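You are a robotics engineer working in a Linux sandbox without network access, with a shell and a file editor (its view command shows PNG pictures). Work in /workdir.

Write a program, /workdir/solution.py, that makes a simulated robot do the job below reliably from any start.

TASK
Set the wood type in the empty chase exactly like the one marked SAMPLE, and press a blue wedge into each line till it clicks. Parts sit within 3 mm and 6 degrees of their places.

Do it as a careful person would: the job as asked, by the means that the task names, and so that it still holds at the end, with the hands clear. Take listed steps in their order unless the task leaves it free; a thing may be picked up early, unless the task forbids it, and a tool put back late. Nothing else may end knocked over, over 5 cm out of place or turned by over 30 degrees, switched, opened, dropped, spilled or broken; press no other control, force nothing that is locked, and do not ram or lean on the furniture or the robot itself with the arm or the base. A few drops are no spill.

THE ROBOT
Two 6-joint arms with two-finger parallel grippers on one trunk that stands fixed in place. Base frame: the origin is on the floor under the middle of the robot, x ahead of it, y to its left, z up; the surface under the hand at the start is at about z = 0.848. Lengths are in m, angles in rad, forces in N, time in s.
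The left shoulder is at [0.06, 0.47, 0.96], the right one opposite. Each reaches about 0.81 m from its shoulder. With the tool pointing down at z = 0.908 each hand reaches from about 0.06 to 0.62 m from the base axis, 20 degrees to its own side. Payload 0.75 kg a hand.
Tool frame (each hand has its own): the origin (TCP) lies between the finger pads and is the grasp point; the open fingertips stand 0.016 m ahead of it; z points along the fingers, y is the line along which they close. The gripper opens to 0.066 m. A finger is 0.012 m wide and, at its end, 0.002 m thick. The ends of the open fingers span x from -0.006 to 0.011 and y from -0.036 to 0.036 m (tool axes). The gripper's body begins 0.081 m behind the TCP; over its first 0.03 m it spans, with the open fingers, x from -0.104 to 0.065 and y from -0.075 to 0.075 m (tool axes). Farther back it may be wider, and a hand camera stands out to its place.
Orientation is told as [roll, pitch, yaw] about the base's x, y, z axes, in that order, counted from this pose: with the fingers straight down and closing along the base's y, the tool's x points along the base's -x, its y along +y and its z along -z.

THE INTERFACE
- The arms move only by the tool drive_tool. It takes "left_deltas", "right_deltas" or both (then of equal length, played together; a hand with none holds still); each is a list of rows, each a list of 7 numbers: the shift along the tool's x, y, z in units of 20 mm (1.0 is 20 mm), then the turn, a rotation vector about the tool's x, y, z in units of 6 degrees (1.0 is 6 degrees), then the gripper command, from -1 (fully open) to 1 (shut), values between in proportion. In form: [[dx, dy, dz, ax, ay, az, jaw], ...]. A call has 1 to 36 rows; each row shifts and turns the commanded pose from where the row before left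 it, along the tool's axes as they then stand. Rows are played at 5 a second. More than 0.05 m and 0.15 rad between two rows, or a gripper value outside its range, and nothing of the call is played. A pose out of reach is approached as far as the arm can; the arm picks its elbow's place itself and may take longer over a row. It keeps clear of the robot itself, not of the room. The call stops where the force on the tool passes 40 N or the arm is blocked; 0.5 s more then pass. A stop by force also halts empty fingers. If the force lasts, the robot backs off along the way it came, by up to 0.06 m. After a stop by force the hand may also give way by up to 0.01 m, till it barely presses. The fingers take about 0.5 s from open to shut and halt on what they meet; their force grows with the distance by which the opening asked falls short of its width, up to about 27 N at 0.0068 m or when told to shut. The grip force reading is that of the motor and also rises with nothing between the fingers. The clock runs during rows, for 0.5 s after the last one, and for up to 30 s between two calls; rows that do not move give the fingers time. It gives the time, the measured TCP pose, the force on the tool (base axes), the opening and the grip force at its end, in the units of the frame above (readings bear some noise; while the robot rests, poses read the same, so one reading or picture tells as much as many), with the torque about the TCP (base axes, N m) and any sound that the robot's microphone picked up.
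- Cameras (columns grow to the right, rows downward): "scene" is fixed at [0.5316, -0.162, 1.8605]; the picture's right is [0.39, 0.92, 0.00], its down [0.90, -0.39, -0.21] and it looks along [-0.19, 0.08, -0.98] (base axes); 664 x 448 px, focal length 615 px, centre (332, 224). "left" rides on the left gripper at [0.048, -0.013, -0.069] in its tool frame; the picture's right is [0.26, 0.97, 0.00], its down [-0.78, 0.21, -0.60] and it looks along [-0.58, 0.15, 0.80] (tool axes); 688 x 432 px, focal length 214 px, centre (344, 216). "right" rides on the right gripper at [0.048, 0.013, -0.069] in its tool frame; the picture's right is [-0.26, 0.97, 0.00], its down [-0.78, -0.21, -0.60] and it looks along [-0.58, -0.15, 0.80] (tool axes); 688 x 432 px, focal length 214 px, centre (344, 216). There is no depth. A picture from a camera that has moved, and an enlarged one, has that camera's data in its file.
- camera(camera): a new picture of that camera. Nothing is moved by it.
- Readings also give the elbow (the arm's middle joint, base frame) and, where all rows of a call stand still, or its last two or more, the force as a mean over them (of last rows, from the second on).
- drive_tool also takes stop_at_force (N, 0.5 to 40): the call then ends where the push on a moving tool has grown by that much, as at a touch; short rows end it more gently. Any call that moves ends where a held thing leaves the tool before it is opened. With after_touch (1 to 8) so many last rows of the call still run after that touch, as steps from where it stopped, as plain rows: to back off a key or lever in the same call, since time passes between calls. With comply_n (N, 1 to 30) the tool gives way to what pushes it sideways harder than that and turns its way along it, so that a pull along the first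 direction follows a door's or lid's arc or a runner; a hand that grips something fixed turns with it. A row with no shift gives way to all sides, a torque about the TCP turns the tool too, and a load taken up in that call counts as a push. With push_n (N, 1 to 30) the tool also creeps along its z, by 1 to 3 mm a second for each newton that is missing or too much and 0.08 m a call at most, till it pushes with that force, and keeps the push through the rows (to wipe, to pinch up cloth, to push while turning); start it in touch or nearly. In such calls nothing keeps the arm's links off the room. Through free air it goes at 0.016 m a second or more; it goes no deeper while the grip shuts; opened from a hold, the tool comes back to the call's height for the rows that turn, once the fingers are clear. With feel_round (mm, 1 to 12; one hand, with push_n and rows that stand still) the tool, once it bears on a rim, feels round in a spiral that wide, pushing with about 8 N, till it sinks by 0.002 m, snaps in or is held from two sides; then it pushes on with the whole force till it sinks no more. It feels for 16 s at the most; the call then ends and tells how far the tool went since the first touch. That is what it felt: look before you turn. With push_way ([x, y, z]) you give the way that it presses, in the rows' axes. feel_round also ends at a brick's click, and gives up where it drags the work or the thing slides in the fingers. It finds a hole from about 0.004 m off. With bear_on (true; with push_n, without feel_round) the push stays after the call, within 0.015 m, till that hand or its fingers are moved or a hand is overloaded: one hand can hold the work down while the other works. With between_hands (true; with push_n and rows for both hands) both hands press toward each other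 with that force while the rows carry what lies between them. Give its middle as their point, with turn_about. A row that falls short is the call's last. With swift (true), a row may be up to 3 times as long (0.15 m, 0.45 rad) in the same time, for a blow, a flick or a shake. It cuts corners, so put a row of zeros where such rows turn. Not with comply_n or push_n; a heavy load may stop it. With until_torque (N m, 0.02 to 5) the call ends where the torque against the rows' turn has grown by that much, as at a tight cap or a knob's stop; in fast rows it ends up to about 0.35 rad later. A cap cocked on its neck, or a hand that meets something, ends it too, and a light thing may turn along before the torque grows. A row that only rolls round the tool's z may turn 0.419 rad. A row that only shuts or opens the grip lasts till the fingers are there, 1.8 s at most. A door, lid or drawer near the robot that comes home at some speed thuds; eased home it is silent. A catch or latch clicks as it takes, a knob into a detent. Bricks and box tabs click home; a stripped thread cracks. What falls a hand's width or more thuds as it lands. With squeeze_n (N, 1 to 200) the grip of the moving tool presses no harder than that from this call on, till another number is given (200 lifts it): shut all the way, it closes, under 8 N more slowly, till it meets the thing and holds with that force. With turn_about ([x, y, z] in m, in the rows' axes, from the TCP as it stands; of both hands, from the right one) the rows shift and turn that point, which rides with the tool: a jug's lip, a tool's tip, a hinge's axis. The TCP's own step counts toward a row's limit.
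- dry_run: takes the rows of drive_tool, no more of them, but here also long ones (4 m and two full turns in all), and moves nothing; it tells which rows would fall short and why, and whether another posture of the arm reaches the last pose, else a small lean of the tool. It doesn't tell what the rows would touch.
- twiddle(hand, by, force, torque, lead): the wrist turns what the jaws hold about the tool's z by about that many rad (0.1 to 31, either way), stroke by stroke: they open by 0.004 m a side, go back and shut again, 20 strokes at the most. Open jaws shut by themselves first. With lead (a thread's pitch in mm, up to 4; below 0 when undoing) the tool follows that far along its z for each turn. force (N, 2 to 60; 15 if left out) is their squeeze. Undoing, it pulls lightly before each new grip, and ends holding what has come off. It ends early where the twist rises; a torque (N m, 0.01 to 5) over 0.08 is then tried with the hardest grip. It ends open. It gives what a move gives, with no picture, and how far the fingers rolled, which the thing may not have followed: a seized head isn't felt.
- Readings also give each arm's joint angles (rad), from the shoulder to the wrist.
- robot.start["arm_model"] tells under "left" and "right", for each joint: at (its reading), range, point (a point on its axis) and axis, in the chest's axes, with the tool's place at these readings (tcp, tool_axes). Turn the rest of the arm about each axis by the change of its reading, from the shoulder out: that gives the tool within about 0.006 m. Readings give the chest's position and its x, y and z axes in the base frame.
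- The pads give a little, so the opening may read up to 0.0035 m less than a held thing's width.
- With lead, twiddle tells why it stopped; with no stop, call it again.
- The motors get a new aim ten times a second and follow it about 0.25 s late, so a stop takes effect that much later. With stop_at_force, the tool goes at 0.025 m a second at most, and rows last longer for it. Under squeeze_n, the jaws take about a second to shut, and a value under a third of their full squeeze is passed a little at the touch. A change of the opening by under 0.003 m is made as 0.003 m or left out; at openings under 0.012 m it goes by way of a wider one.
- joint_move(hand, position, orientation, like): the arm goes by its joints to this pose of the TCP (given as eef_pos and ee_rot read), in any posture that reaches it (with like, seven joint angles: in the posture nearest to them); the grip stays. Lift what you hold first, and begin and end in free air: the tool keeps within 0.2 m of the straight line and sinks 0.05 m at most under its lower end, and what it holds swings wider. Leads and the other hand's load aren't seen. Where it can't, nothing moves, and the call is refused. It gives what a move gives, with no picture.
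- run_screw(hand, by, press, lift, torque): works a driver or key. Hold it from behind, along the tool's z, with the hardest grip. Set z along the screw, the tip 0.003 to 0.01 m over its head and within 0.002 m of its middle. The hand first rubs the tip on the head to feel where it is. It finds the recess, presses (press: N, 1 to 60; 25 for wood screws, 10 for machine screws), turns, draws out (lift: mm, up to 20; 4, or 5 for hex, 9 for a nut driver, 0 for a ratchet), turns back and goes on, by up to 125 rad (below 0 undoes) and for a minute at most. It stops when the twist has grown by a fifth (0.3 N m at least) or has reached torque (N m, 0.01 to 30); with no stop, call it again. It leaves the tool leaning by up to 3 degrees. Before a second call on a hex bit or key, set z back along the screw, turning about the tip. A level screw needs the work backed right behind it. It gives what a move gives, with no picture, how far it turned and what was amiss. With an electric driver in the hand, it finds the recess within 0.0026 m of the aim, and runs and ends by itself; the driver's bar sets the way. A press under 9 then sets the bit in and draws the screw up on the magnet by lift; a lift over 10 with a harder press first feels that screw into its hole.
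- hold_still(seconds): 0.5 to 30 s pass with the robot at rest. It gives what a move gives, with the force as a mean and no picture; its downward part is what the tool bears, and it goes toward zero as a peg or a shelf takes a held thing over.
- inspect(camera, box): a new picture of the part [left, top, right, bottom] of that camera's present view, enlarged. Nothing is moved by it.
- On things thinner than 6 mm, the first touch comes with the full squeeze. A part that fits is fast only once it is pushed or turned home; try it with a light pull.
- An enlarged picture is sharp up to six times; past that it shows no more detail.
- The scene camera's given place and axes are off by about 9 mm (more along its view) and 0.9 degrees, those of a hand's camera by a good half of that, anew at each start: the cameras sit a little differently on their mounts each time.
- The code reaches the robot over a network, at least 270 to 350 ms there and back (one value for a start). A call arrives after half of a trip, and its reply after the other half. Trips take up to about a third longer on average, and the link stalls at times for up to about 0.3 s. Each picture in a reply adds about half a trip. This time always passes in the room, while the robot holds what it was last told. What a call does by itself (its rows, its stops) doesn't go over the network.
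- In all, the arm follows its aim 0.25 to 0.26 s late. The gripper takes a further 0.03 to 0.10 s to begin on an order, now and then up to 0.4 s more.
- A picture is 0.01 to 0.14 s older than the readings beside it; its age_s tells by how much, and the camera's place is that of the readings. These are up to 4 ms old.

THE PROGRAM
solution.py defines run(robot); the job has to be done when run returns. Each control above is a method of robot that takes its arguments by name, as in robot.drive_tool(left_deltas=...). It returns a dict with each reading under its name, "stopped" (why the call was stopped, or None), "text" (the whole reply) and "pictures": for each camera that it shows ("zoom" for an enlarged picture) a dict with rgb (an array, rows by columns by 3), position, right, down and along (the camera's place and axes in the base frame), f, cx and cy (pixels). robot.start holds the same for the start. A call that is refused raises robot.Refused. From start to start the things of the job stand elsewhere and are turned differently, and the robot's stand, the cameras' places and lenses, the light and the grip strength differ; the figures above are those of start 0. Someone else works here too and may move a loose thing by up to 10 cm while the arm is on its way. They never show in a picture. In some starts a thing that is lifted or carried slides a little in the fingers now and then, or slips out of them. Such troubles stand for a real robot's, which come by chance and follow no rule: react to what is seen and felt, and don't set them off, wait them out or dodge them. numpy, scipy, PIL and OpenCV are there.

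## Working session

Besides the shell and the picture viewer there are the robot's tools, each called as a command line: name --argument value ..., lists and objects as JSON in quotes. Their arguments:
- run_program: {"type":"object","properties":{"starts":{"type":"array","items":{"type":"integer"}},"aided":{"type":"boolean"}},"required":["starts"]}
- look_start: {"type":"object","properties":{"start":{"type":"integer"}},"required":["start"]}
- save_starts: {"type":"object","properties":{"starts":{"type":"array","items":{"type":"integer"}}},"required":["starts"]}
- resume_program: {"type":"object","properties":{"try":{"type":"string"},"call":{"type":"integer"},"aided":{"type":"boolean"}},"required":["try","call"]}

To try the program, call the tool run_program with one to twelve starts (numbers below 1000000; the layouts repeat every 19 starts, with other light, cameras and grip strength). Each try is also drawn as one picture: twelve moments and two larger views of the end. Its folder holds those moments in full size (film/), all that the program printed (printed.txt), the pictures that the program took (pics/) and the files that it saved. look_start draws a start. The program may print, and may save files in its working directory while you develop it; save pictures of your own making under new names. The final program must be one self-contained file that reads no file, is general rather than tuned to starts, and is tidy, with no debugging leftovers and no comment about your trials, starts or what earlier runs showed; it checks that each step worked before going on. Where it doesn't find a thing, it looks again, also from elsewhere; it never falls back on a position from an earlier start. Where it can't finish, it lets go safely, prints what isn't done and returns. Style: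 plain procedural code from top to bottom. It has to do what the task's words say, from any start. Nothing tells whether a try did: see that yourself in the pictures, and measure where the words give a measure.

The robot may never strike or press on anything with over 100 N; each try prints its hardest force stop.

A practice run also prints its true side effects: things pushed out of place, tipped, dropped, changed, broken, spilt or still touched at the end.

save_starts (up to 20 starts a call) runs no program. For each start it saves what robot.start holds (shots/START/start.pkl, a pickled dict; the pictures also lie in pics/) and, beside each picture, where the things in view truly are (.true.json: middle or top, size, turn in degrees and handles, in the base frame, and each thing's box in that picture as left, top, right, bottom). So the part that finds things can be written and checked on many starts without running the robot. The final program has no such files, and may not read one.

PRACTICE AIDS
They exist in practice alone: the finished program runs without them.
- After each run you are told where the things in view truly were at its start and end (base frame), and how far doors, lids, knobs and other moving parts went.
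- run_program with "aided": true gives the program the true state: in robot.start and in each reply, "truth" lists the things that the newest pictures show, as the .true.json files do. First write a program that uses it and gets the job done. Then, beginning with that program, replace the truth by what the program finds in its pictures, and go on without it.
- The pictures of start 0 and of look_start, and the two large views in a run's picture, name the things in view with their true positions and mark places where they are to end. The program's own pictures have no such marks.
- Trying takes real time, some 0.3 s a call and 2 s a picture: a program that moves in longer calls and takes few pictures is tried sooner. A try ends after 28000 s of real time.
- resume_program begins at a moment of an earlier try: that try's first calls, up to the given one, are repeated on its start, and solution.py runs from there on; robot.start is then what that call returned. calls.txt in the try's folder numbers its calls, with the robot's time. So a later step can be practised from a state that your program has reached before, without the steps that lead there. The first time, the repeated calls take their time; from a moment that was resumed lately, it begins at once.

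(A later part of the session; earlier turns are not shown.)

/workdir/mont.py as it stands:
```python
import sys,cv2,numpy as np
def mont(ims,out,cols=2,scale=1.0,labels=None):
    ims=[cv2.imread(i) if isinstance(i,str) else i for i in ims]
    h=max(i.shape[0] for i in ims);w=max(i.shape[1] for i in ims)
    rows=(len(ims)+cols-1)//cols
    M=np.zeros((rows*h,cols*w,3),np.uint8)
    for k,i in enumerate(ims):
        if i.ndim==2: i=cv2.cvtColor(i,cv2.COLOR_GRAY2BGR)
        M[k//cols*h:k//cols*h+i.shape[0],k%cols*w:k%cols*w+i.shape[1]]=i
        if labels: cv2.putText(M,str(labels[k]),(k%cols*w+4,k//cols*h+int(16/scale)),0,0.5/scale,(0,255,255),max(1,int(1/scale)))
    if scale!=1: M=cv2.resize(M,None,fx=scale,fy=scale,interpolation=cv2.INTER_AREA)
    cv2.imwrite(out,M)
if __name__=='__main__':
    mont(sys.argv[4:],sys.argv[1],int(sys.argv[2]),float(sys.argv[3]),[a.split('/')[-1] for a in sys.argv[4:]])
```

```bash
cd /workdir && ls && cat build.sh ed.py tail.py dev.py && wc -l src/*.py
```

```text
__pycache__
a1.pkl
a1.py
a2.py
a3.py
a4.py
a5.py
a6.py
a7.py
build.sh
dev.py
ed.py
fit0.py
kin.py
lib.py
mont.py
mounts.pkl
pics
plot.py
runs
shots
solution.py
src
start0
t1.py
t2.py
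t3.py
tail.py
v
#!/bin/bash
cd /workdir; cat src/p*.py $1 tail.py > solution.py; python3 -m py_compile solution.py
import glob
def rep(old,new,count=1):
    hits=[f for f in sorted(glob.glob('/workdir/src/p*.py')) if old in open(f).read()]
    assert len(hits)==1,('hits',hits,old[:80])
    s=open(hits[0]).read(); assert count==0 or s.count(old)==count,(s.count(old),old[:80])
    open(hits[0],'w').write(s.replace(old,new))
def redef(name,new):
    import re
    for f in sorted(glob.glob('/workdir/src/p*.py')):
        s=open(f).read();m=re.search(r'^def '+name+r'\(.*?(?=^\S|\Z)',s[:],re.S|re.M) if False else None
        i=s.find('\ndef '+name+'(')
        if i<0: continue
        j=s.find('\n\n\n',i+1)
        j=len(s) if j<0 else j+3
        open(f,'w').write(s[:i+1]+(new.strip('\n')+'\n\n\n' if new.strip() else '')+s[j:]);return
    raise KeyError(name)


# ---- development harness
import pickle as _pk, time as _time, traceback as _tb
_N=[0]
def _fmt(a):
    if isinstance(a,np.ndarray): return '['+' '.join('%.1f'%x for x in a.ravel())+']'
    if isinstance(a,(float,np.floating)): return '%.2f'%a
    if isinstance(a,(list,tuple)): return '('+' '.join(_fmt(x) for x in a)+')'
    return str(a)
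def note(*a,view=None):
    print('#%d'%_N[0],*[_fmt(x) for x in a],flush=True)
    if view is not None and _N[1:]:
        v,m,p,s=view
        _pk.dump((_N[0],a[0],v.pose,v.tool,v.opening,m if m.colour!=DARK else None,p,[(x.corners,y) for x,y in s]),_N[1]);_N[1].flush()
class _Proxy:
    def __init__(s,r):
        s.r=r;s.start=r.start;s.Refused=r.Refused;s.f=open('log.pkl','wb');s.dump('start',{},r.start);_N.append(open('fits.pkl','wb'))
    def dump(s,n,k,r):
        r=dict(r);r['pictures']={c:{a:b for a,b in p.items() if a!='rgb'} for c,p in r.get('pictures',{}).items()}
        _pk.dump((n,k,r),s.f);s.f.flush()
    def __getattr__(s,n):
        def f(**k):
            _N[0]+=1
            r=getattr(s.r,n)(**k);s.dump(n,k,r)
            if n not in('camera','inspect'):
                odd=[l for l in r['text'].split('\n') if not l.startswith(('t:','left_','right_','chest','left joints allow','right joints allow'))]
                if odd or r['stopped']: note('!!',r['stopped'],odd)
            return r
        return f
_run=run
def run(robot):
    try: _run(_Proxy(robot))
    finally: note('cpu',_time.process_time())
import glob,pickle,json,time,sys
for f in sorted(glob.glob('/workdir/src/p*.py')): exec(compile(open(f).read(),f,'exec'))
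from mont import mont
exec(open("/workdir/tail.py").read().split("class _Proxy")[0])
np.set_printoptions(precision=2,suppress=True,linewidth=170)
def overlay(view,things,screens=(),gain=0.7,im=None,col=(0,0,255)):
    if im is None: im=(255*(view.rgb[:,:,::-1]/255.)**gain).astype(np.uint8).copy()
    for model,pose in things:
        for u,v in project(view,carry(pose,edges_in_view(view,model,pose,screens)[0])):
            cv2.circle(im,(int(u*16),int(v*16)),12,col,-1,cv2.LINE_AA,4)
    return im
def showmaps(view):
    return np.clip(view.maps@np.array([[80,200,230],[110,110,110],[0,0,255],[255,80,0],[0,110,0]]),0,255).astype(np.uint8)
  390 src/p1_base.py
  210 src/p2_scene.py
  224 src/p3_arm.py
  221 src/p4_work.py
 1045 total
```

```bash
cd /workdir && cat src/p1_base.py
```

```text
"""Copy the SAMPLE forme into the empty chase and lock each line with a wedge.

The scene camera reads the sample and lists the loose parts. The hand cameras measure each
part and the chase from close by. Poses are 4x4 matrices in the base frame. A part's or a
chase's own frame stands under its middle, with x along the line of type and z up.
"""
from types import SimpleNamespace

import cv2
import numpy as np
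from scipy import ndimage
from scipy.spatial.transform import Rotation

SIDE = {"left": 1.0, "right": -1.0}
DOWN = np.diag([-1.0, 1.0, -1.0])
UPPER_ARM = np.array([0.0595, 0.0, 0.3])
FOREARM = 0.3
HAND = 0.1998
FINGERTIP = np.array([0.005, 0.0, 0.0142])
PAD = FINGERTIP - [0.0, 0.0, 0.004]

CHASE_SIZE = np.array([0.1791, 0.1626, 0.016])
CHASE_FLOOR = 0.006
LINE_LENGTH = 0.1515
LINE_WIDTH = 0.031
LINES = (0.052, 0.0, -0.052)
BODY = 0.030
BLOCK_HEIGHT = 0.021
RELIEF = 0.002
WEDGE_WIDTH, WEDGE_FOOT, WEDGE_TAPER, WEDGE_HEIGHT = 0.0165, 0.011, 0.008, 0.0215
TRAY_FLOOR = 0.004

WOOD, DARK, RED, BLUE, GREEN = range(5)


# ---------------------------------------------------------------- geometry

def frame(rotation=np.eye(3), position=(0.0, 0.0, 0.0)):
    pose = np.eye(4)
    pose[:3, :3] = rotation
    pose[:3, 3] = position
    return pose


def shift(x, y, z):
    return frame(position=(x, y, z))


def turn(axis, angle):
    i, j = {"x": (1, 2), "y": (2, 0), "z": (0, 1)}[axis]
    pose = np.eye(4)
    pose[i, i] = pose[j, j] = np.cos(angle)
    pose[j, i] = np.sin(angle)
    pose[i, j] = -pose[j, i]
    return pose


def inverse(pose):
    return frame(pose[:3, :3].T, -pose[:3, :3].T @ pose[:3, 3])


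def carry(pose, points):
    return np.asarray(points) @ pose[:3, :3].T + pose[:3, 3]


def from_twist(twist):
    return frame(cv2.Rodrigues(np.array(twist[3:6], float))[0], twist[:3])


def to_twist(pose):
    return np.r_[pose[:3, 3], Rotation.from_matrix(pose[:3, :3]).as_rotvec()]


def unit(vectors):
    return vectors / np.maximum(np.linalg.norm(vectors, axis=-1, keepdims=True), 1e-12)


def ramp(values, low, high):
    return np.clip((values - low) / (high - low), 0.0, 1.0)


def spaced(start, end, step):
    count = max(2, int(round(np.linalg.norm(np.subtract(end, start)) / step)))
    return np.linspace(start, end, 2 * count + 1)[1::2]


def yaw_of(pose):
    return np.arctan2(pose[1, 0], pose[0, 0])


def shoulder(hand):
    return np.array([0.06, 0.47 * SIDE[hand], 0.96])


def forward(hand, q):
    return (shift(*shoulder(hand)) @ turn("z", q[0]) @ turn("y", q[1]) @ shift(*UPPER_ARM)
            @ turn("y", q[2]) @ shift(0, 0, FOREARM)
            @ turn("z", q[3]) @ turn("y", q[4]) @ turn("z", q[5]) @ shift(0, 0, HAND))


def joints_for(hand, tools):
    """Joint angles for one tool pose or a stack of them."""
    x, y, z = np.moveaxis(tools[..., :3, 3] - HAND * tools[..., :3, 2] - shoulder(hand), -1, 0)
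    upper, crank = np.linalg.norm(UPPER_ARM), np.arctan2(UPPER_ARM[0], UPPER_ARM[2])
    bend = np.arccos(np.clip((x * x + y * y + z * z - upper ** 2 - FOREARM ** 2) / (2 * upper * FOREARM), -1, 1))
    waist = np.arctan2(y, x)
    pitch = np.arctan2(np.hypot(x, y), z) - np.arctan2(FOREARM * np.sin(bend), upper + FOREARM * np.cos(bend)) + bend
    ahead = np.stack([np.cos(waist) * np.sin(pitch), np.sin(waist) * np.sin(pitch), np.cos(pitch)], axis=-1)
    aside = np.stack([-np.sin(waist), np.cos(waist), np.zeros_like(waist)], axis=-1)
    rest = np.stack([np.cross(aside, ahead), aside, ahead], axis=-2) @ tools[..., :3, :3]
    return np.stack([waist, pitch - bend - crank, bend + crank, np.arctan2(rest[..., 1, 2], rest[..., 0, 2]),
                     np.arccos(np.clip(rest[..., 2, 2], -1, 1)), np.arctan2(rest[..., 2, 1], -rest[..., 2, 0])], axis=-1)


# ---------------------------------------------------------------- models of the things

def edge_rows(start, end, first, second, step):
    """Samples of an edge: place, direction and the normals of the two faces that meet there."""
    way = unit(np.subtract(end, start))
    return [(point, way, first, second) for point in spaced(start, end, step)]


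def prism(section, depth, colour, step):
    """A convex body whose x-z section, given anticlockwise, is drawn out along y."""
    ends = np.array([[0, -depth / 2, 0], [0, depth / 2, 0]])
    outline = np.array([(x, 0.0, z) for x, z in section])
    following = np.roll(outline, -1, axis=0)
    normals = unit(np.cross([0, 1, 0], following - outline))
    edges, skin = [], []
    for start, end, normal, before in zip(outline, following, normals, np.roll(normals, 1, axis=0)):
        edges += edge_rows(start + ends[0], start + ends[1], normal, before, step)
        for cap in ends:
            edges += edge_rows(start + cap, end + cap, normal, unit(cap), step)
        skin += [(a + b, normal) for a in spaced(start, end, step) for b in spaced(*ends, step)]
    low, high = outline.min(axis=0) + ends[0], outline.max(axis=0) + ends[1]
    for x in spaced(low[0], high[0], step):
        for z in spaced(low[2], high[2], step):
            if np.all(np.sum(([x, 0, z] - outline) * normals, axis=1) < 0):
                skin += [(cap + [x, 0, z], unit(cap)) for cap in ends]
    return SimpleNamespace(edges=np.array(edges), skin=np.array(skin), paint=np.full(len(skin), colour),
                           colour=colour, size=high - low, step=step, marks=np.zeros((0, 3)),
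                           corners=np.vstack([outline + cap for cap in ends]), symmetric=False)


def box(width, depth, height, colour, step):
    return prism([(-width / 2, 0), (width / 2, 0), (width / 2, height), (-width / 2, height)], depth, colour, step)


def wedge_model():
    half = [(WEDGE_FOOT / 2, 0), (WEDGE_WIDTH / 2, WEDGE_TAPER), (WEDGE_WIDTH / 2, WEDGE_HEIGHT)]
    model = prism(half + [(-x, z) for x, z in half[::-1]], BODY, BLUE, 0.0015)
    model.symmetric, model.glyph = True, np.zeros((16, 16))
    return model


def chase_model():
    """The dark frame with the rims and floors of its three lines and its white label."""
    model = box(*CHASE_SIZE, DARK, 0.004)
    top, up = CHASE_SIZE[2], np.array([0.0, 0.0, 1.0])
    square = np.array([(-1, -1, 0), (1, -1, 0), (1, 1, 0), (-1, 1, 0), (-1, -1, 0)]) / 2
    label_middle, label_size = np.array([0, -0.0743, top]), np.array([0.0702, 0.0117, 1])
    edges = []
    for y in LINES:
        rim = square * [LINE_LENGTH, LINE_WIDTH, 0] + [0, y, top]
        for start, end in zip(rim, rim[1:]):
            inward, depth = unit(np.cross(up, end - start)), up * (top - CHASE_FLOOR)
            edges += edge_rows(start, end, up, inward, model.step)
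            edges += edge_rows(start - depth, end - depth, inward, inward, 2 * model.step)
    label = square * label_size + label_middle
    for start, end in zip(label, label[1:]):
        edges += edge_rows(start, end, up, up, model.step)
    model.edges = np.vstack([model.edges, edges])
    points = model.skin[:, 0]
    on_label = np.all(np.abs(points - label_middle) < label_size / 2, axis=1) & (points[:, 2] == top)
    in_line = (np.abs(points[:, 0]) < LINE_LENGTH / 2) & (np.abs(points[:, 1:2] - LINES).min(axis=1) < LINE_WIDTH / 2)
    model.marks = points[on_label]
    model.skin, model.paint = model.skin[~on_label & ~in_line], model.paint[~on_label & ~in_line]
    return model


def finger_model(opening):
    """The outline of the two fingertips as the hand's own camera sees it, in the tool frame."""
    outline = np.array([(-0.0089, 0.0025, -0.011), (0.0, 0.0, 0.0142), (0.010, 0.0, 0.0142),
                        (0.010, 0.0017, 0.0142), (0.015, 0.0130, -0.011)])
    edges = []
    for side in (-1, 1):
        points = (outline + [0, opening / 2, 0]) * [1, side, 1]
        for start, end in zip(points, points[1:]):
            edges += [(point, side * unit(end - start)) for point in spaced(start, end, 0.001)]
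    return np.array(edges)


def probes(model, eye):
    """Points seen from the eye, the colour to look for at each and whether it should be there."""
    seen = np.sum((eye - model.skin[:, 0]) * model.skin[:, 1], axis=1)
    share = seen[seen > 0] / np.linalg.norm(eye - model.skin[seen > 0, 0], axis=1)
    place, _, first, second = model.edges.transpose(1, 0, 2)
    outer = np.sum((eye - place) * first, axis=1) * np.sum((eye - place) * second, axis=1) < 0
    outer &= np.any(np.abs(place[:, :2]) > model.size[:2] / 2 - 0.005, axis=1)
    beside = np.vstack([(place + k * model.step * unit(first + second))[outer] for k in (1, 2)] + [model.marks])
    count = len(beside)
    return (np.vstack([model.skin[seen > 0, 0], beside]), np.r_[model.paint[seen > 0], np.full(count, model.colour)],
            np.r_[share, -np.ones(count)])


# ---------------------------------------------------------------- pictures

def colour_maps(rgb):
    """How much each pixel looks like wood, dark grey, red, blue and green, from 0 to 1."""
    smooth = cv2.GaussianBlur(rgb.astype(np.float32) / 255, (0, 0), 0.7)
    hue, sat, value = cv2.split(cv2.cvtColor(smooth, cv2.COLOR_RGB2HSV))
    warm = (hue > 15) & (hue < 55) & (sat > 0.3) & (value > 0.3)
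    table_hue = float(np.median(np.r_[hue[warm & (hue < 31) & (sat > 0.55)], np.full(2000, 26.0)]))
    value /= np.percentile(np.r_[value[warm], np.full(200, 0.6)], 75)
    green = ramp(sat, 0.12, 0.22) * ramp(np.abs(hue - 135), 50, 35)
    return cv2.merge([
        ramp(hue - table_hue, 3, 8) * ramp(hue, 80, 60) * ramp(sat, 0.15, 0.28) * ramp(value, 0.12, 0.2),
        ramp(value, 0.8, 0.6) * ramp(sat * value, 0.22, 0.14) * (1 - green),
        ramp(np.abs(hue - 180), 160, 170) * ramp(sat, 0.3, 0.45),
        ramp(np.abs(hue - 214), 26, 18) * ramp(sat, 0.42, 0.55) * ramp(value, 0.12, 0.2),
        green])


def view_of(picture):
    axes = Rotation.from_matrix(np.column_stack([picture["right"], picture["down"], picture["along"]]))
    rgb = np.asarray(picture["rgb"])
    return SimpleNamespace(rgb=rgb, maps=colour_maps(rgb), f=picture["f"],
                           tones=cv2.GaussianBlur(np.sqrt(rgb.astype(np.float32) + 20), (0, 0), 0.7),
                           centre=np.array([picture["cx"], picture["cy"]]) - 0.5,
                           pose=frame(axes.as_matrix(), picture["position"]), tool=None, opening=None)


def project(view, points):
    local = (np.asarray(points) - view.pose[:3, 3]) @ view.pose[:3, :3]
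    return local[..., :2] / np.maximum(local[..., 2:], 1e-3) * view.f + view.centre


def sample(image, pixels):
    """The image at pixels laid out as rows by columns by 2."""
    grid = pixels.astype(np.float32)
    layers = [cv2.remap(layer, grid, None, cv2.INTER_LINEAR, borderMode=cv2.BORDER_REPLICATE)
              for layer in cv2.split(image)]
    return np.stack(layers, axis=-1)


def in_picture(view, pixels):
    return np.all((pixels > 2) & (pixels < np.array(view.rgb.shape[1::-1]) - 3), axis=-1)


def top_view(view, pose, half_x, half_y, step):
    """The colour maps on a grid in the x-y plane of a pose, indexed [x, y], and the grid itself."""
    xs, ys = (np.arange(-round(half / step), round(half / step) + 1) * step for half in (half_x, half_y))
    grid = np.stack(np.meshgrid(xs, ys, [0.0], indexing="ij"), axis=-1)[:, :, 0]
    pixels = project(view, carry(pose, grid))
    return sample(view.maps, pixels) * in_picture(view, pixels)[..., None], grid


def in_sight(view, points, screens):
    """Which points are in the picture and hidden neither by the fingers nor by the screens."""
    eye = view.pose[:3, 3]
    clear = in_picture(view, project(view, points))
    for model, pose in screens:
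        start = carry(inverse(pose), eye)
        rays = carry(inverse(pose), points) - start + 1e-9
        bounds = np.array([model.corners.min(axis=0) - 0.003, model.corners.max(axis=0) + 0.003])
        cuts = (bounds[:, None] - start) / rays
        clear &= cuts.min(axis=0).max(axis=1) > np.minimum(cuts.max(axis=0).min(axis=1), 1)
    if view.tool is not None:
        start = carry(inverse(view.tool), eye)
        rays = carry(inverse(view.tool), points) - start
        along = np.clip((np.linspace(-0.05, 0.016, 23)[:, None] - start[2]) / np.maximum(rays[:, 2], 1e-6), 0, 1)
        x, y, z = np.moveaxis(start + along[..., None] * rays, -1, 0)
        back, out = 0.0165 - z, np.abs(y) - view.opening / 2
        clear &= ~np.any((back > 0) & (out > -0.0015) & (out < 0.003 + 0.45 * back) & (x > -0.001 - 0.22 * back)
                         & (x < 0.011 + 0.25 * back + 0.008 * (back > 0.055)), axis=0)
    return clear


# ---------------------------------------------------------------- fitting models to pictures

def probes_in_view(view, things, screens):
    found = []
    for model, pose in things:
        points, paint, weight = probes(model, carry(inverse(pose), view.pose[:3, 3]))
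        found.append((carry(pose, points), paint, weight))
    points, paint, weight = (np.concatenate(column) for column in zip(*found))
    clear = in_sight(view, points, screens)
    return points[clear], paint[clear], weight[clear]


def colours_at(maps, pixels, paint):
    column = np.clip(pixels[..., 0] + 0.5, 0, maps.shape[1] - 1).astype(int)
    row = np.clip(pixels[..., 1] + 0.5, 0, maps.shape[0] - 1).astype(int)
    return maps[row, column, paint]


def likeness(view, model, pose, screens=()):
    """The share of a model's colours that the picture shows at this pose."""
    points, paint, weight = probes_in_view(view, [(model, pose)], screens)
    if len(points) < 40:
        return 0.0
    return 0.5 + (colours_at(view.maps, project(view, points), paint) - 0.5) @ weight / np.abs(weight).sum()


def fit_colours(view, pose, doubt, things, screens=()):
    """Search, within the covariance doubt, for the pose at which the things' colours fit best."""
    points, paint, weight = probes_in_view(view, things, screens)
    if len(points) < 40:
        return pose
    dice = np.random.default_rng(0)
    chosen = dice.permutation(len(points))[:700]
    points, paint, weight = carry(inverse(pose), points[chosen]), paint[chosen], weight[chosen]
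    root = np.linalg.cholesky(doubt)
    seen = inverse(view.pose) @ pose
    blur = np.sqrt(np.trace(doubt[:3, :3]) / 3) * view.f / max(seen[2, 3], 0.05)
    best, spread = np.zeros((1, 6)), 1.5
    while spread * blur > 1.0 or spread > 0.5:
        size = 2 * int(min(0.4 * spread * blur, 8)) + 1
        maps = cv2.blur(view.maps, (size, size))
        count = 1500 if spread * blur > 20 else 400
        tries = np.vstack([best, best[dice.integers(len(best), size=count)] + dice.normal(0, spread, (count, 6))])
        twists = tries @ root.T
        turns = (seen[:3, :3] @ Rotation.from_rotvec(twists[:, 3:]).as_matrix()).transpose(0, 2, 1)
        local = points @ turns + carry(seen, twists[:, :3])[:, None]
        pixels = local[..., :2] / np.maximum(local[..., 2:], 1e-3) * view.f + view.centre
        score = colours_at(maps, pixels, paint) @ weight / np.abs(weight).sum() - 0.002 * np.sum(tries ** 2, axis=1)
        best, spread = tries[np.argsort(-score)[:12]], spread * 0.6
    return pose @ from_twist(root @ best[0])


def find_edges(view, points, ways, reach, colour=None):
    """The nearest clear edge across each model edge: its pixel, the normal and whether there is one."""
    pixels = project(view, points)
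    along = unit(project(view, points + 1e-4 * ways) - pixels)
    across = along[:, ::-1] * [-1, 1]
    offsets = np.arange(-reach - 1, reach + 1.01, 0.5)
    line = pixels[:, None] + offsets[:, None] * across[:, None]
    profile = sample(view.tones, np.concatenate([line + k * along[:, None] for k in (-1.5, 0, 1.5)]))
    profile = profile.reshape(3, len(points), -1, 3).mean(axis=0)
    slope = np.linalg.norm(profile[:, 2:] - profile[:, :-2], axis=2)
    before, here, after = slope[:, :-2], slope[:, 1:-1], slope[:, 2:]
    score = np.minimum(here, 0.8) * (here >= np.maximum(before, after)) * np.exp(-(offsets[2:-2] / reach) ** 2)
    if colour is not None:
        shade = np.ascontiguousarray(view.maps[..., colour])
        score *= 0.15 + 0.85 * sample(shade, line[:, 2:-2] + 2 * across[:, None])[..., 0]
    pick = np.arange(len(points)), score.argmax(axis=1)
    fine = 0.25 * (before[pick] - after[pick]) / np.minimum(before[pick] - 2 * here[pick] + after[pick], -1e-6)
    return pixels + (offsets[2:-2][pick[1]] + fine)[:, None] * across, across, score[pick] > 0.12


def edges_in_view(view, model, pose, screens):
    """The model's visible edges, directed so that the body lies on the positive side of an outline."""
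    place, way, first, second = model.edges.transpose(1, 0, 2)
    to_eye = unit(carry(inverse(pose), view.pose[:3, 3]) - place)
    facing = np.sort([np.sum(to_eye * first, axis=1), np.sum(to_eye * second, axis=1)], axis=0)
    shown = (facing[1] > 0.12) & ((facing[0] < 0.02) | (facing[0] > 0.12)) & in_sight(view, carry(pose, place), screens)
    outward = np.sum(np.cross(to_eye, way) * (first + second), axis=1, keepdims=True)
    return place[shown], (way * np.where(outward < 0, -1, 1))[shown]


def robust_step(gaps, found, reach, stiffness, offset):
    """The twist that closes the gaps (as they are, then with each axis nudged), and the share closed."""
    slopes, step = (gaps[1:] - gaps[0]) / 1e-5, np.zeros(6)
    for _ in range(6):
        weighted = slopes * found / (1 + ((gaps[0] + step @ slopes) * 4 / reach) ** 2)
        step = -np.linalg.solve(weighted @ slopes.T + stiffness, weighted @ gaps[0] + stiffness @ offset)
    return step, np.mean(found & (np.abs(gaps[0] + step @ slopes) < 1.3))


def fit_edges(view, model, pose, expected, doubt, screens=(), reaches=(7, 5, 3, 2, 2)):
    """Draw a pose onto the picture's edges; also gives the share of the edges that were found."""
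    stiffness = np.linalg.inv(doubt)
    share = 0.0
    for reach in reaches:
        points, ways = edges_in_view(view, model, pose, screens)
        if len(points) < 20:
            return pose, 0.0
        pixels, across, found = find_edges(view, carry(pose, points), ways @ pose[:3, :3].T, reach,
                                           None if model.colour == DARK else model.colour)
        gaps = np.array([np.sum((project(view, carry(pose @ from_twist(nudge), points)) - pixels) * across, axis=1)
                         for nudge in np.vstack([np.zeros(6), 1e-5 * np.eye(6)])])
        step, share = robust_step(gaps, found, reach, stiffness, to_twist(inverse(expected) @ pose))
        pose = pose @ from_twist(step)
    return pose, share


def spread_of(*sigmas):
    return np.diag(np.square(sigmas))
```

```bash
cd /workdir && cat src/p2_scene.py
```

```text
# ---------------------------------------------------------------- reading the table

def stencil(view, model, pose, level, half, step):
    """A model's probes as weights on a top view grid at the given level, centred over the pose."""
    eye = view.pose[:3, 3]
    points, paint, weight = probes(model, carry(inverse(pose), eye))
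    points = carry(pose, points)
    points += (eye - points) * (level - points[:, 2:]) / (eye[2] - points[:, 2:])
    cells = np.clip(np.rint((points[:, :2] - pose[:2, 3]) / step).astype(int) + half, 0, 2 * half)
    shape = (2 * half + 1, 2 * half + 1, 4)
    index = np.ravel_multi_index((cells[:, 0], cells[:, 1], paint), shape)
    return np.bincount(index, weight, np.prod(shape)).reshape(shape).astype(np.float32)


def find_chases(view, model, table):
    """Rough poses of the chases in a wide view, best first."""
    step, middle = 0.004, shift(0.45, 0.0, table)
    maps, grid = top_view(view, middle @ shift(0, 0, CHASE_SIZE[2]), 0.4, 0.8, step)
    dark = np.where(in_picture(view, project(view, carry(middle, grid))), maps[..., DARK] - 0.5, 0)
    yaws = np.radians(np.arange(0, 360, 4))
    scores = []
    for yaw in yaws:
        weights = stencil(view, model, middle @ turn("z", yaw), table + CHASE_SIZE[2], 36, step)[..., DARK]
        weights = np.where(weights > 0, weights / weights[weights > 0].sum(), -weights / weights[weights < 0].sum())
        scores.append(cv2.filter2D(dark, -1, weights, borderType=cv2.BORDER_CONSTANT))
    scores, poses = np.array(scores), []
    while scores.max() > 0.4 and len(poses) < 4:
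        k, i, j = np.unravel_index(scores.argmax(), scores.shape)
        poses.append(middle @ shift(*grid[i, j]) @ turn("z", yaws[k]))
        scores[:, np.linalg.norm(grid - grid[i, j], axis=2) < 0.14] = 0
    return poses


def fit_chase(view, model, rough, height_doubt, screens=()):
    """The pose of a chase near a rough one, its label to the front, and how well it fits."""
    doubt = spread_of(0.004, 0.004, height_doubt, 1e-5, 1e-5, 0.04)
    pose = fit_colours(view, rough, doubt, [(model, rough)], screens)
    pose = max((pose, pose @ turn("z", np.pi)),
               key=lambda way: np.median(sample(view.tones, project(view, carry(way, model.marks))[None])))
    pose, share = fit_edges(view, model, pose, pose, doubt, screens)
    return pose, share


def block_model(glyph, step, colour):
    """A block whose face bears the glyph, a mask indexed [x, y] that spans the whole face."""
    model = box(len(glyph) * step, BODY, BLOCK_HEIGHT, WOOD, 0.0015)
    cells = np.clip((model.skin[:, 0, :2] + model.size[:2] / 2) / step, 0, np.array(glyph.shape) - 1).astype(int)
    raised = glyph[cells[:, 0], cells[:, 1]] & (model.skin[:, 1, 2] > 0.5)
    model.paint[raised] = colour
    model.skin[raised, 0, 2] += RELIEF
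    cut = glyph[ndimage.find_objects(glyph.astype(int))[0]]
    model.glyph = cv2.resize(cut.astype(np.float32), (16, 16), interpolation=cv2.INTER_AREA)
    model.symmetric = np.abs(model.glyph - model.glyph[::-1, ::-1]).mean() < 0.09
    return model


def read_line(view, sample_pose, y):
    """The parts in one line of the sample as (model, place along the line), the wedge last."""
    step = 0.00025
    plane = sample_pose @ shift(0, y, CHASE_FLOOR + BLOCK_HEIGHT)
    face, grid = top_view(view, plane @ shift(0, 0, RELIEF / 2), LINE_LENGTH / 2, BODY / 2, step)
    blue = face[..., BLUE].mean(axis=1) > 0.5
    if blue.sum() * step < WEDGE_WIDTH / 2:
        return None
    wedge_end = int(np.sign(grid[blue, 0, 0].mean()))
    gap = round(WEDGE_WIDTH / step) + 2
    first, last = (gap, len(face)) if wedge_end < 0 else (0, len(face) - gap)
    inside = np.s_[first + 4:last - 4, 6:-6]
    ink = np.zeros(face.shape[:2], bool)
    ink[inside] = face[inside][..., WOOD] < 0.5
    labels, count = ndimage.label(ndimage.binary_opening(ink, np.ones((5, 5))))
    glyphs = [labels == k for k in range(1, count + 1) if np.sum(labels == k) * step ** 2 > 6e-5]
    spans = [np.flatnonzero(glyph.any(axis=1))[[0, -1]] for glyph in glyphs]
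    tone = sample(view.tones, project(view, carry(plane, grid)))[..., 0]
    groove = np.percentile(ndimage.gaussian_filter1d(tone, 1.5, axis=0, order=2), 30, axis=1)
    seams = [first]
    for (_, end), (start, _) in zip(spans, spans[1:]):
        seams.append(end + 6 + groove[end + 6:start - 5].argmax() if start - end > 16 else (start + end + 1) // 2)
    seams.append(last)
    line = []
    for glyph, start, end in zip(glyphs, seams, seams[1:]):
        if not 0.008 < (end - start) * step < 0.036:
            return None
        model = block_model(glyph[start:end], step, RED if face[..., RED][glyph].mean() > 0.4 else DARK)
        line.append((model, (start + end - len(face)) * step / 2))
    return line[::wedge_end] + [(wedge_model(), wedge_end * (LINE_LENGTH - WEDGE_WIDTH) / 2)] if line else None


def find_parts(view, middle, shapes):
    """Rough poses of parts lying round a point: (evidence, model, pose), clearest first.

    Each shape is a model with the pose in which it rests over the origin.
    """
    step, half = 0.0015, 19
    level = middle[2, 3] + BLOCK_HEIGHT
    maps, grid = top_view(view, middle @ shift(0, 0, BLOCK_HEIGHT), 0.27, 0.27, step)
    body = ndimage.binary_closing(maps[..., [WOOD, RED, BLUE]].sum(axis=2) > 0.5, np.ones((7, 7)))
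    cells = np.argwhere(ndimage.binary_erosion(body, np.ones((5, 5)))[half:-half, half:-half])
    guesses = [(model, turn("z", yaw) @ rest) for model, rest in shapes
               for yaw in np.radians(np.arange(0, 180 if model.symmetric and rest[2, 2] > 0.9 else 360, 7.5))]
    weights = np.array([stencil(view, model, middle @ pose, level, half, step).ravel() for model, pose in guesses])
    perfect = np.maximum(weights, 0).sum(axis=1)
    windows = np.lib.stride_tricks.sliding_window_view(maps[..., :4], (2 * half + 1, 2 * half + 1, 4))[:, :, 0]
    evidence, choice = np.zeros(len(cells)), np.zeros(len(cells), int)
    for start in range(0, len(cells), 1000):
        i, j = cells[start:start + 1000].T
        score = 3 * (windows[i, j].reshape(len(i), -1) @ weights.T) - 2 * perfect
        evidence[start:start + 1000], choice[start:start + 1000] = score.max(axis=1), score.argmax(axis=1)
    found = []
    while len(cells) and evidence.max() > 30:
        k = evidence.argmax()
        model, pose = guesses[choice[k]]
        found.append((evidence[k], model, middle @ shift(*grid[tuple(cells[k] + half)]) @ pose))
        evidence[np.linalg.norm(cells - cells[k], axis=1) * step < 0.016] = 0
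    return found


def take_view(job, camera, pose, point=None, span=None):
    """A picture from a camera standing at pose, enlarged so that it spans so much round a point."""
    wide = job.robot.start["pictures"][camera]
    size = np.array(wide["rgb"].shape[1::-1])
    zoom = 1.0
    if point is not None:
        local = carry(inverse(pose), point)
        zoom = min(6.0, size[1] * local[2] / (span * wide["f"]))
    if zoom < 1.15:
        return view_of(job.robot.camera(camera=camera)["pictures"][camera])
    half = size / zoom / 2
    middle = np.clip(local[:2] / local[2] * wide["f"] + [wide["cx"], wide["cy"]], half, size - half)
    corners = [int(round(value)) for value in np.r_[middle - half, middle + half]]
    return view_of(job.robot.inspect(camera=camera, box=corners)["pictures"]["zoom"])


def scene_view(job, point=None, span=None):
    return take_view(job, "scene", job.scene_pose, point, span)


def filled_lines(pose):
    row = box(LINE_LENGTH - 0.004, BODY - 0.004, BLOCK_HEIGHT, WOOD, 0.05)
    return [(row, pose @ shift(0, y, CHASE_FLOOR)) for y in LINES]


def same_kind(a, b):
    return a.colour == b.colour and abs(a.size[0] - b.size[0]) < 0.002 and np.abs(a.glyph - b.glyph).mean() < 0.09


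def read_sample(job):
    """Find both chases and note, line by line, which part goes where. True if all was clear."""
    job.sample = job.chase = None
    for rough in find_chases(scene_view(job), job.frame, job.table):
        view = scene_view(job, rough[:3, 3], 0.27)
        full = top_view(view, rough @ shift(0, 0, 0.027), 0.07, 0.07, 0.002)[0][..., WOOD].mean() > 0.15
        pose, share = fit_chase(view, job.frame, rough, 0.015, filled_lines(rough) if full else ())
        if share > 0.6 and full:
            job.sample = pose
        elif share > 0.6:
            job.chase = pose
        if job.sample is not None and job.chase is not None:
            break
    else:
        return False
    job.table = job.chase[2, 3]
    job.kinds, job.lines = [], []
    for y in LINES:
        line = read_line(scene_view(job, carry(job.sample, [0, y, 0.027]), 0.175), job.sample, y)
        if line is None:
            return False
        job.lines.append([])
        for model, x in line:
            if not any(same_kind(model, kind) for kind in job.kinds):
                job.kinds.append(model)
            kind = next(kind for kind in job.kinds if same_kind(model, kind))
            job.lines[-1].append(SimpleNamespace(model=kind, place=shift(x, y, CHASE_FLOOR), pose=None))
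    return True


def parts_set(job, chase):
    return [(slot.model, chase @ slot.pose) for line in job.lines for slot in line if slot.pose is not None]


def find_tray(job, view):
    """The middle of the green tray and the points of its floor that are well off the rim."""
    plane = shift(0.45, 0.0, job.table + TRAY_FLOOR)
    maps, grid = top_view(view, plane, 0.35, 0.7, 0.004)
    labels, _ = ndimage.label(ndimage.binary_opening(maps[..., GREEN] > 0.5, np.ones((2, 2))))
    sizes = np.bincount(labels.ravel(), minlength=2)[1:]
    if sizes.max() < 800:
        return None
    middle, size, angle = cv2.minAreaRect(grid[labels == sizes.argmax() + 1][:, :2].astype(np.float32))
    pose = plane @ shift(*middle, 0) @ turn("z", np.radians(angle))
    xs, ys = (np.linspace(-half, half, int(half / 0.005) + 2) for half in np.abs(np.array(size) / 2 - 0.036))
    return pose[:3, 3], carry(pose, [(x, y, 0) for x in xs for y in ys])


def survey(job):
    """Look the table over from the scene camera: the chase, the tray and the loose parts."""
    wide = scene_view(job)
    middle, job.floor = find_tray(job, wide)
    view = scene_view(job, middle, 0.38)
    job.loose = []
    for _, model, pose in find_parts(view, shift(*middle), [(kind, np.eye(4)) for kind in job.kinds]):
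        if any(np.all(np.abs(carry(inverse(chase), pose[:3, 3])[:2]) < CHASE_SIZE[:2] / 2) for chase in (job.chase, job.sample)):
            continue
        doubt = spread_of(0.001, 0.001, 1e-5, 1e-5, 1e-5, 0.06)
        pose = fit_colours(view, pose, doubt, [(model, pose)])
        pose, share = fit_edges(view, model, pose, pose, doubt, reaches=(2, 1.5))
        if likeness(view, model, pose) > 0.82:
            job.loose.append((model, pose))
```

```bash
cd /workdir && cat src/p3_arm.py
```

```text
# ---------------------------------------------------------------- the arms

def new_arm(start, hand):
    """What is known of an arm: its aim, its friction, its camera's mount and its reading errors."""
    aim = frame(Rotation.from_euler("xyz", start[hand + "_ee_rot"]).as_matrix() @ DOWN, start[hand + "_eef_pos"])
    doubt = spread_of(0.008, 0.008, 0.008, 0.015, 0.015, 0.015, 0.014, 0.014, 0.012, 0.015,
                      0.003, 0.003, 0.003, 0.04, 0.04, 0.04)
    return SimpleNamespace(aim=aim, opening=0.066, mount=inverse(aim) @ view_of(start["pictures"][hand]).pose,
                           bias=np.array([0.0, -0.005, 0.0, 0.0, -0.01, 0.0]),
                           friction=np.array([0.003, 0.016, 0.007, 0.003, 0.006, 0.004]),
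                           errors=np.zeros(16), doubt=doubt, drift=0.004 * doubt)


def read_joints(job, hand):
    rotation = Rotation.from_euler("xyz", job.reading[hand + "_ee_rot"]).as_matrix() @ DOWN
    return joints_for(hand, frame(rotation, job.reading[hand + "_eef_pos"]))


def true_tool(hand, errors, q):
    """The tool pose for read joints, given the errors of the joints, the scene frame and the tool."""
    return shift(*errors[6:9]) @ turn("z", errors[9]) @ forward(hand, q + errors[:6]) @ from_twist(errors[10:])


def joints_to_read(job, hand, tools):
    errors = job.arms[hand].errors
    scene = shift(*errors[6:9]) @ turn("z", errors[9])
    return joints_for(hand, inverse(scene) @ tools @ inverse(from_twist(errors[10:]))) - errors[:6]


def tool_now(job, hand):
    return true_tool(hand, job.arms[hand].errors, read_joints(job, hand))


def play(job, hand, aims, **options):
    """Send a series of aims to an arm. False if the robot stopped short of them."""
    arm, rows = job.arms[hand], []
    for aim in aims:
        twist = to_twist(inverse(arm.aim) @ aim)
        count = int(max(np.linalg.norm(twist[:3]) / 0.045, np.linalg.norm(twist[3:]) / 0.14)) + 1
        for part in [arm.aim @ from_twist(twist * k / count) for k in range(1, count + 1)]:
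            row = to_twist(inverse(arm.aim) @ part) / np.repeat([0.02, np.radians(6)], 3)
            rows.append([float(value) for value in row] + [float(1 - arm.opening / 0.033)])
            arm.aim = part
    for first in range(0, len(rows), 36):
        job.reading = job.robot.drive_tool(**{hand + "_deltas": rows[first:first + 36]}, **options)
        job.clicks += "click" in job.reading["text"]
        if job.reading["stopped"]:
            arm.aim = forward(hand, read_joints(job, hand))
            return False
    return True


def set_jaws(job, hand, opening):
    job.arms[hand].opening = opening
    play(job, hand, [job.arms[hand].aim] * 2)
    return job.reading[hand + "_width"]


def move(job, hand, goals, step=0.03, free=True):
    """Go through tool poses on straight lines, leading each joint by its friction.

    After a move through free air, what is left over corrects the lead.
    """
    arm, q = job.arms[hand], read_joints(job, hand)
    aim, way, start, aims = joints_for(hand, arm.aim), np.zeros(6), tool_now(job, hand), []
    for goal in goals:
        first, last = joints_to_read(job, hand, start), joints_to_read(job, hand, goal)
        count = int(max(np.linalg.norm(goal[:3, 3] - start[:3, 3]) / step, np.abs(last - first).max() / 0.12)) + 1
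        for share in np.arange(1, count + 1) / count:
            tool = true_tool(hand, arm.errors, first + share * (last - first))
            tool[:3, 3] = start[:3, 3] + share * (goal[:3, 3] - start[:3, 3])
            target = joints_to_read(job, hand, tool)
            moving = np.abs(target - q) > 0.001
            way[moving], q[moving] = np.sign(target - q)[moving], target[moving]
            aim[moving] = (q + arm.bias + way * arm.friction)[moving]
            aim[2] = max(aim[2], 0.42)
            aims.append(forward(hand, aim))
        start = goal
    arrived = play(job, hand, aims + aims[-1:])
    if free and arrived:
        short = np.clip(q - read_joints(job, hand), -0.015, 0.015) * np.abs(way)
        arm.bias += 0.35 * short
        arm.friction = np.clip(arm.friction + 0.12 * way * short, 0.001, 0.04)
    return arrived


def settle(job, hand, goal, within=0.0015, tries=4):
    """Repeat small corrections till the fingertips are at the goal."""
    for attempt in range(tries + 1):
        miss = to_twist(inverse(goal @ shift(*PAD)) @ tool_now(job, hand) @ shift(*PAD))
        if np.linalg.norm(miss[:3]) < within and np.linalg.norm(miss[3:]) < 9 * within:
            return True
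        if attempt < tries:
            move(job, hand, [goal], 0.01)
    return False


def raised(pose, height):
    return shift(0, 0, height) @ pose


def tool_over(point, heading, tilt):
    """The tool with its pads at a point, its camera toward heading and its fingers tilted that way."""
    return shift(*point) @ turn("z", heading + np.pi) @ frame(DOWN) @ turn("y", tilt) @ shift(*-PAD)


def travel(job, hand, goal):
    """Go up, across above everything that stands in the work area, and down to the goal."""
    here, level = tool_now(job, hand), job.table + 0.075
    way = [raised(pose, max(0.0, level - pose[2, 3])) for pose in (here, goal)]
    return move(job, hand, way + [goal])


def park(job, hand):
    point, heading = ((0.30, 0.58, 1.02), -1.57) if hand == "left" else ((0.12, -0.22, 1.02), 2.2)
    goal = tool_over(point, heading, 0.0)
    if np.linalg.norm(goal[:3, 3] - tool_now(job, hand)[:3, 3]) > 0.04:
        move(job, hand, [raised(tool_now(job, hand), max(0.0, 0.97 - tool_now(job, hand)[2, 3])), goal], 0.04)


def hand_view(job, hand, point=None, span=None):
    tool = tool_now(job, hand)
    camera = tool @ job.arms[hand].mount
    view = take_view(job, hand, camera, point, span)
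    view.pose, view.tool, view.opening = camera, tool, job.reading[hand + "_width"]
    return view


def fit_mount(views, mount):
    """The camera's pose on the hand from pictures of the fingertips, and the share of outline found."""
    offsets = np.stack(np.meshgrid(*[np.arange(-0.018, 0.0181, 0.0012)] * 3), axis=-1).reshape(-1, 3)
    score = -20 * np.sum(offsets ** 2, axis=1)
    for view in views:
        view.pose = mount
        points, ways = finger_model(view.opening).transpose(1, 0, 2)
        across = unit(project(view, points + 1e-4 * ways) - project(view, points))[:, ::-1] * [-1, 1]
        light = cv2.GaussianBlur(np.minimum(view.tones.max(axis=2), 10), (0, 0), 2.5)
        pixels = project(view, points - offsets[:, None])
        score += np.tanh(sample(light, pixels - 5 * across) - sample(light, pixels + 5 * across)).mean(axis=(1, 2))
    fitted = shift(*offsets[score.argmax()]) @ mount
    stiffness = np.linalg.inv(spread_of(0.006, 0.006, 0.006, 0.003, 0.003, 0.003))
    for reach in (8, 6, 4, 3, 2):
        gaps, found = [], []
        for view in views:
            view.pose = fitted
            points, ways = finger_model(view.opening).transpose(1, 0, 2)
            pixels, across, clear = find_edges(view, points, ways, reach)
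            moved = [carry(fitted @ from_twist(-nudge) @ inverse(fitted), points)
                     for nudge in np.vstack([np.zeros(6), 1e-5 * np.eye(6)])]
            gaps.append(np.sum((project(view, moved) - pixels) * across, axis=2))
            found.append(clear)
        step, share = robust_step(np.hstack(gaps), np.hstack(found), reach, stiffness, to_twist(inverse(mount) @ fitted))
        fitted = fitted @ from_twist(step)
    return fitted, share


def calibrate(job, hand):
    """Find where the hand's camera sits by looking at the fingertips over the table."""
    views = []
    for k in range(6):
        job.arms[hand].opening = (0.064, 0.046)[k % 2]
        move(job, hand, [tool_over((0.42, SIDE[hand] * (0.38 - 0.05 * k), 1.03), -SIDE[hand] * np.pi / 2, 0.3)], 0.04)
        set_jaws(job, hand, job.arms[hand].opening)
        views.append(hand_view(job, hand, carry(tool_now(job, hand), [0.003, 0, 0]), 0.09))
        if k > 0:
            mount, share = fit_mount(views[-2:], job.arms[hand].mount)
            note("mount", hand, to_twist(inverse(job.arms[hand].mount) @ mount) * 1e3, share)
            if share > 0.7:
                job.arms[hand].mount = mount
                return True
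    return False


def apparent_doubt(job, hand, pose):
    """How a thing's apparent pose depends on the arm's errors, and the covariance of that pose."""
    arm, q = job.arms[hand], read_joints(job, hand)
    believed = inverse(pose) @ true_tool(hand, arm.errors, q)
    slopes = np.array([to_twist(believed @ inverse(true_tool(hand, arm.errors + nudge, q)) @ pose)
                       for nudge in 1e-5 * np.eye(len(arm.errors))]).T / 1e-5
    return slopes, slopes @ arm.doubt @ slopes.T + spread_of(0.0015, 0.0015, 0.0015, 0.012, 0.012, 0.02)


def sight(job, hand, model, pose, beside, held=()):
    """Measure a thing's pose with the hand's camera and learn the arm's errors from it.

    The things beside it help to find it. None if it isn't near the expected pose.
    """
    arm = job.arms[hand]
    slopes, doubt = apparent_doubt(job, hand, pose)
    blur = np.sqrt(np.trace(doubt[:3, :3]) / 3)
    view = hand_view(job, hand, carry(pose, [0, 0, model.size[2] / 2]), model.size.max() + 0.03 + 10 * blur)
    beside = [thing for thing in beside if np.linalg.norm(thing[1][:3, 3] - pose[:3, 3]) < 0.13]
    seen = fit_colours(view, pose, doubt, [(model, pose)] + (beside if blur > 0.005 else []), held)
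    screens = list(held) + [(other, seen @ inverse(pose) @ place) for other, place in beside]
    seen, share = fit_edges(view, model, seen, pose, doubt, screens)
    match = likeness(view, model, seen, screens)
    note("sight", hand, model.size[0] * 1e3, "blur", blur * 1e3, to_twist(inverse(pose) @ seen) * 1e3, share, match, view=(view, model, seen, screens))
    if share < 0.55 or match < 0.8:
        return None
    gain = arm.doubt @ slopes.T @ np.linalg.inv(doubt)
    arm.errors += gain @ to_twist(inverse(pose) @ seen)
    arm.doubt = arm.doubt - gain @ slopes @ arm.doubt + arm.drift
    return tool_now(job, hand) @ inverse(view.tool) @ seen


def sight_held(job, hand, model, grasp):
    """Measure how the part sits in the fingers. Gives the tool in the part's frame, or None."""
    if job.reading[hand + "_width"] < 0.006:
        return None
    pose = tool_now(job, hand) @ inverse(grasp)
    view = hand_view(job, hand, carry(pose, [0, 0, model.size[2] / 2]), 0.07)
    pad = grasp @ shift(*PAD)
    slopes = np.array([to_twist(pad @ from_twist(nudge) @ inverse(pad)) for nudge in 1e-5 * np.eye(6)]).T / 1e-5
    for slack in (1, 3):
        doubt = slopes @ spread_of(0.002 * slack, 0.0007, 0.002 * slack, 0.02, 0.08 * slack, 0.02) @ slopes.T
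        seen = fit_colours(view, pose, doubt, [(model, pose)])
        seen, share = fit_edges(view, model, seen, pose, doubt)
        match = likeness(view, model, seen)
        note("held", hand, model.size[0] * 1e3, to_twist(inverse(pad) @ inverse(pose) @ seen @ pad) * 1e3, share, match, view=(view, model, seen, ()))
        if share > 0.55 and match > 0.8:
            return inverse(seen) @ view.tool
    return None
```

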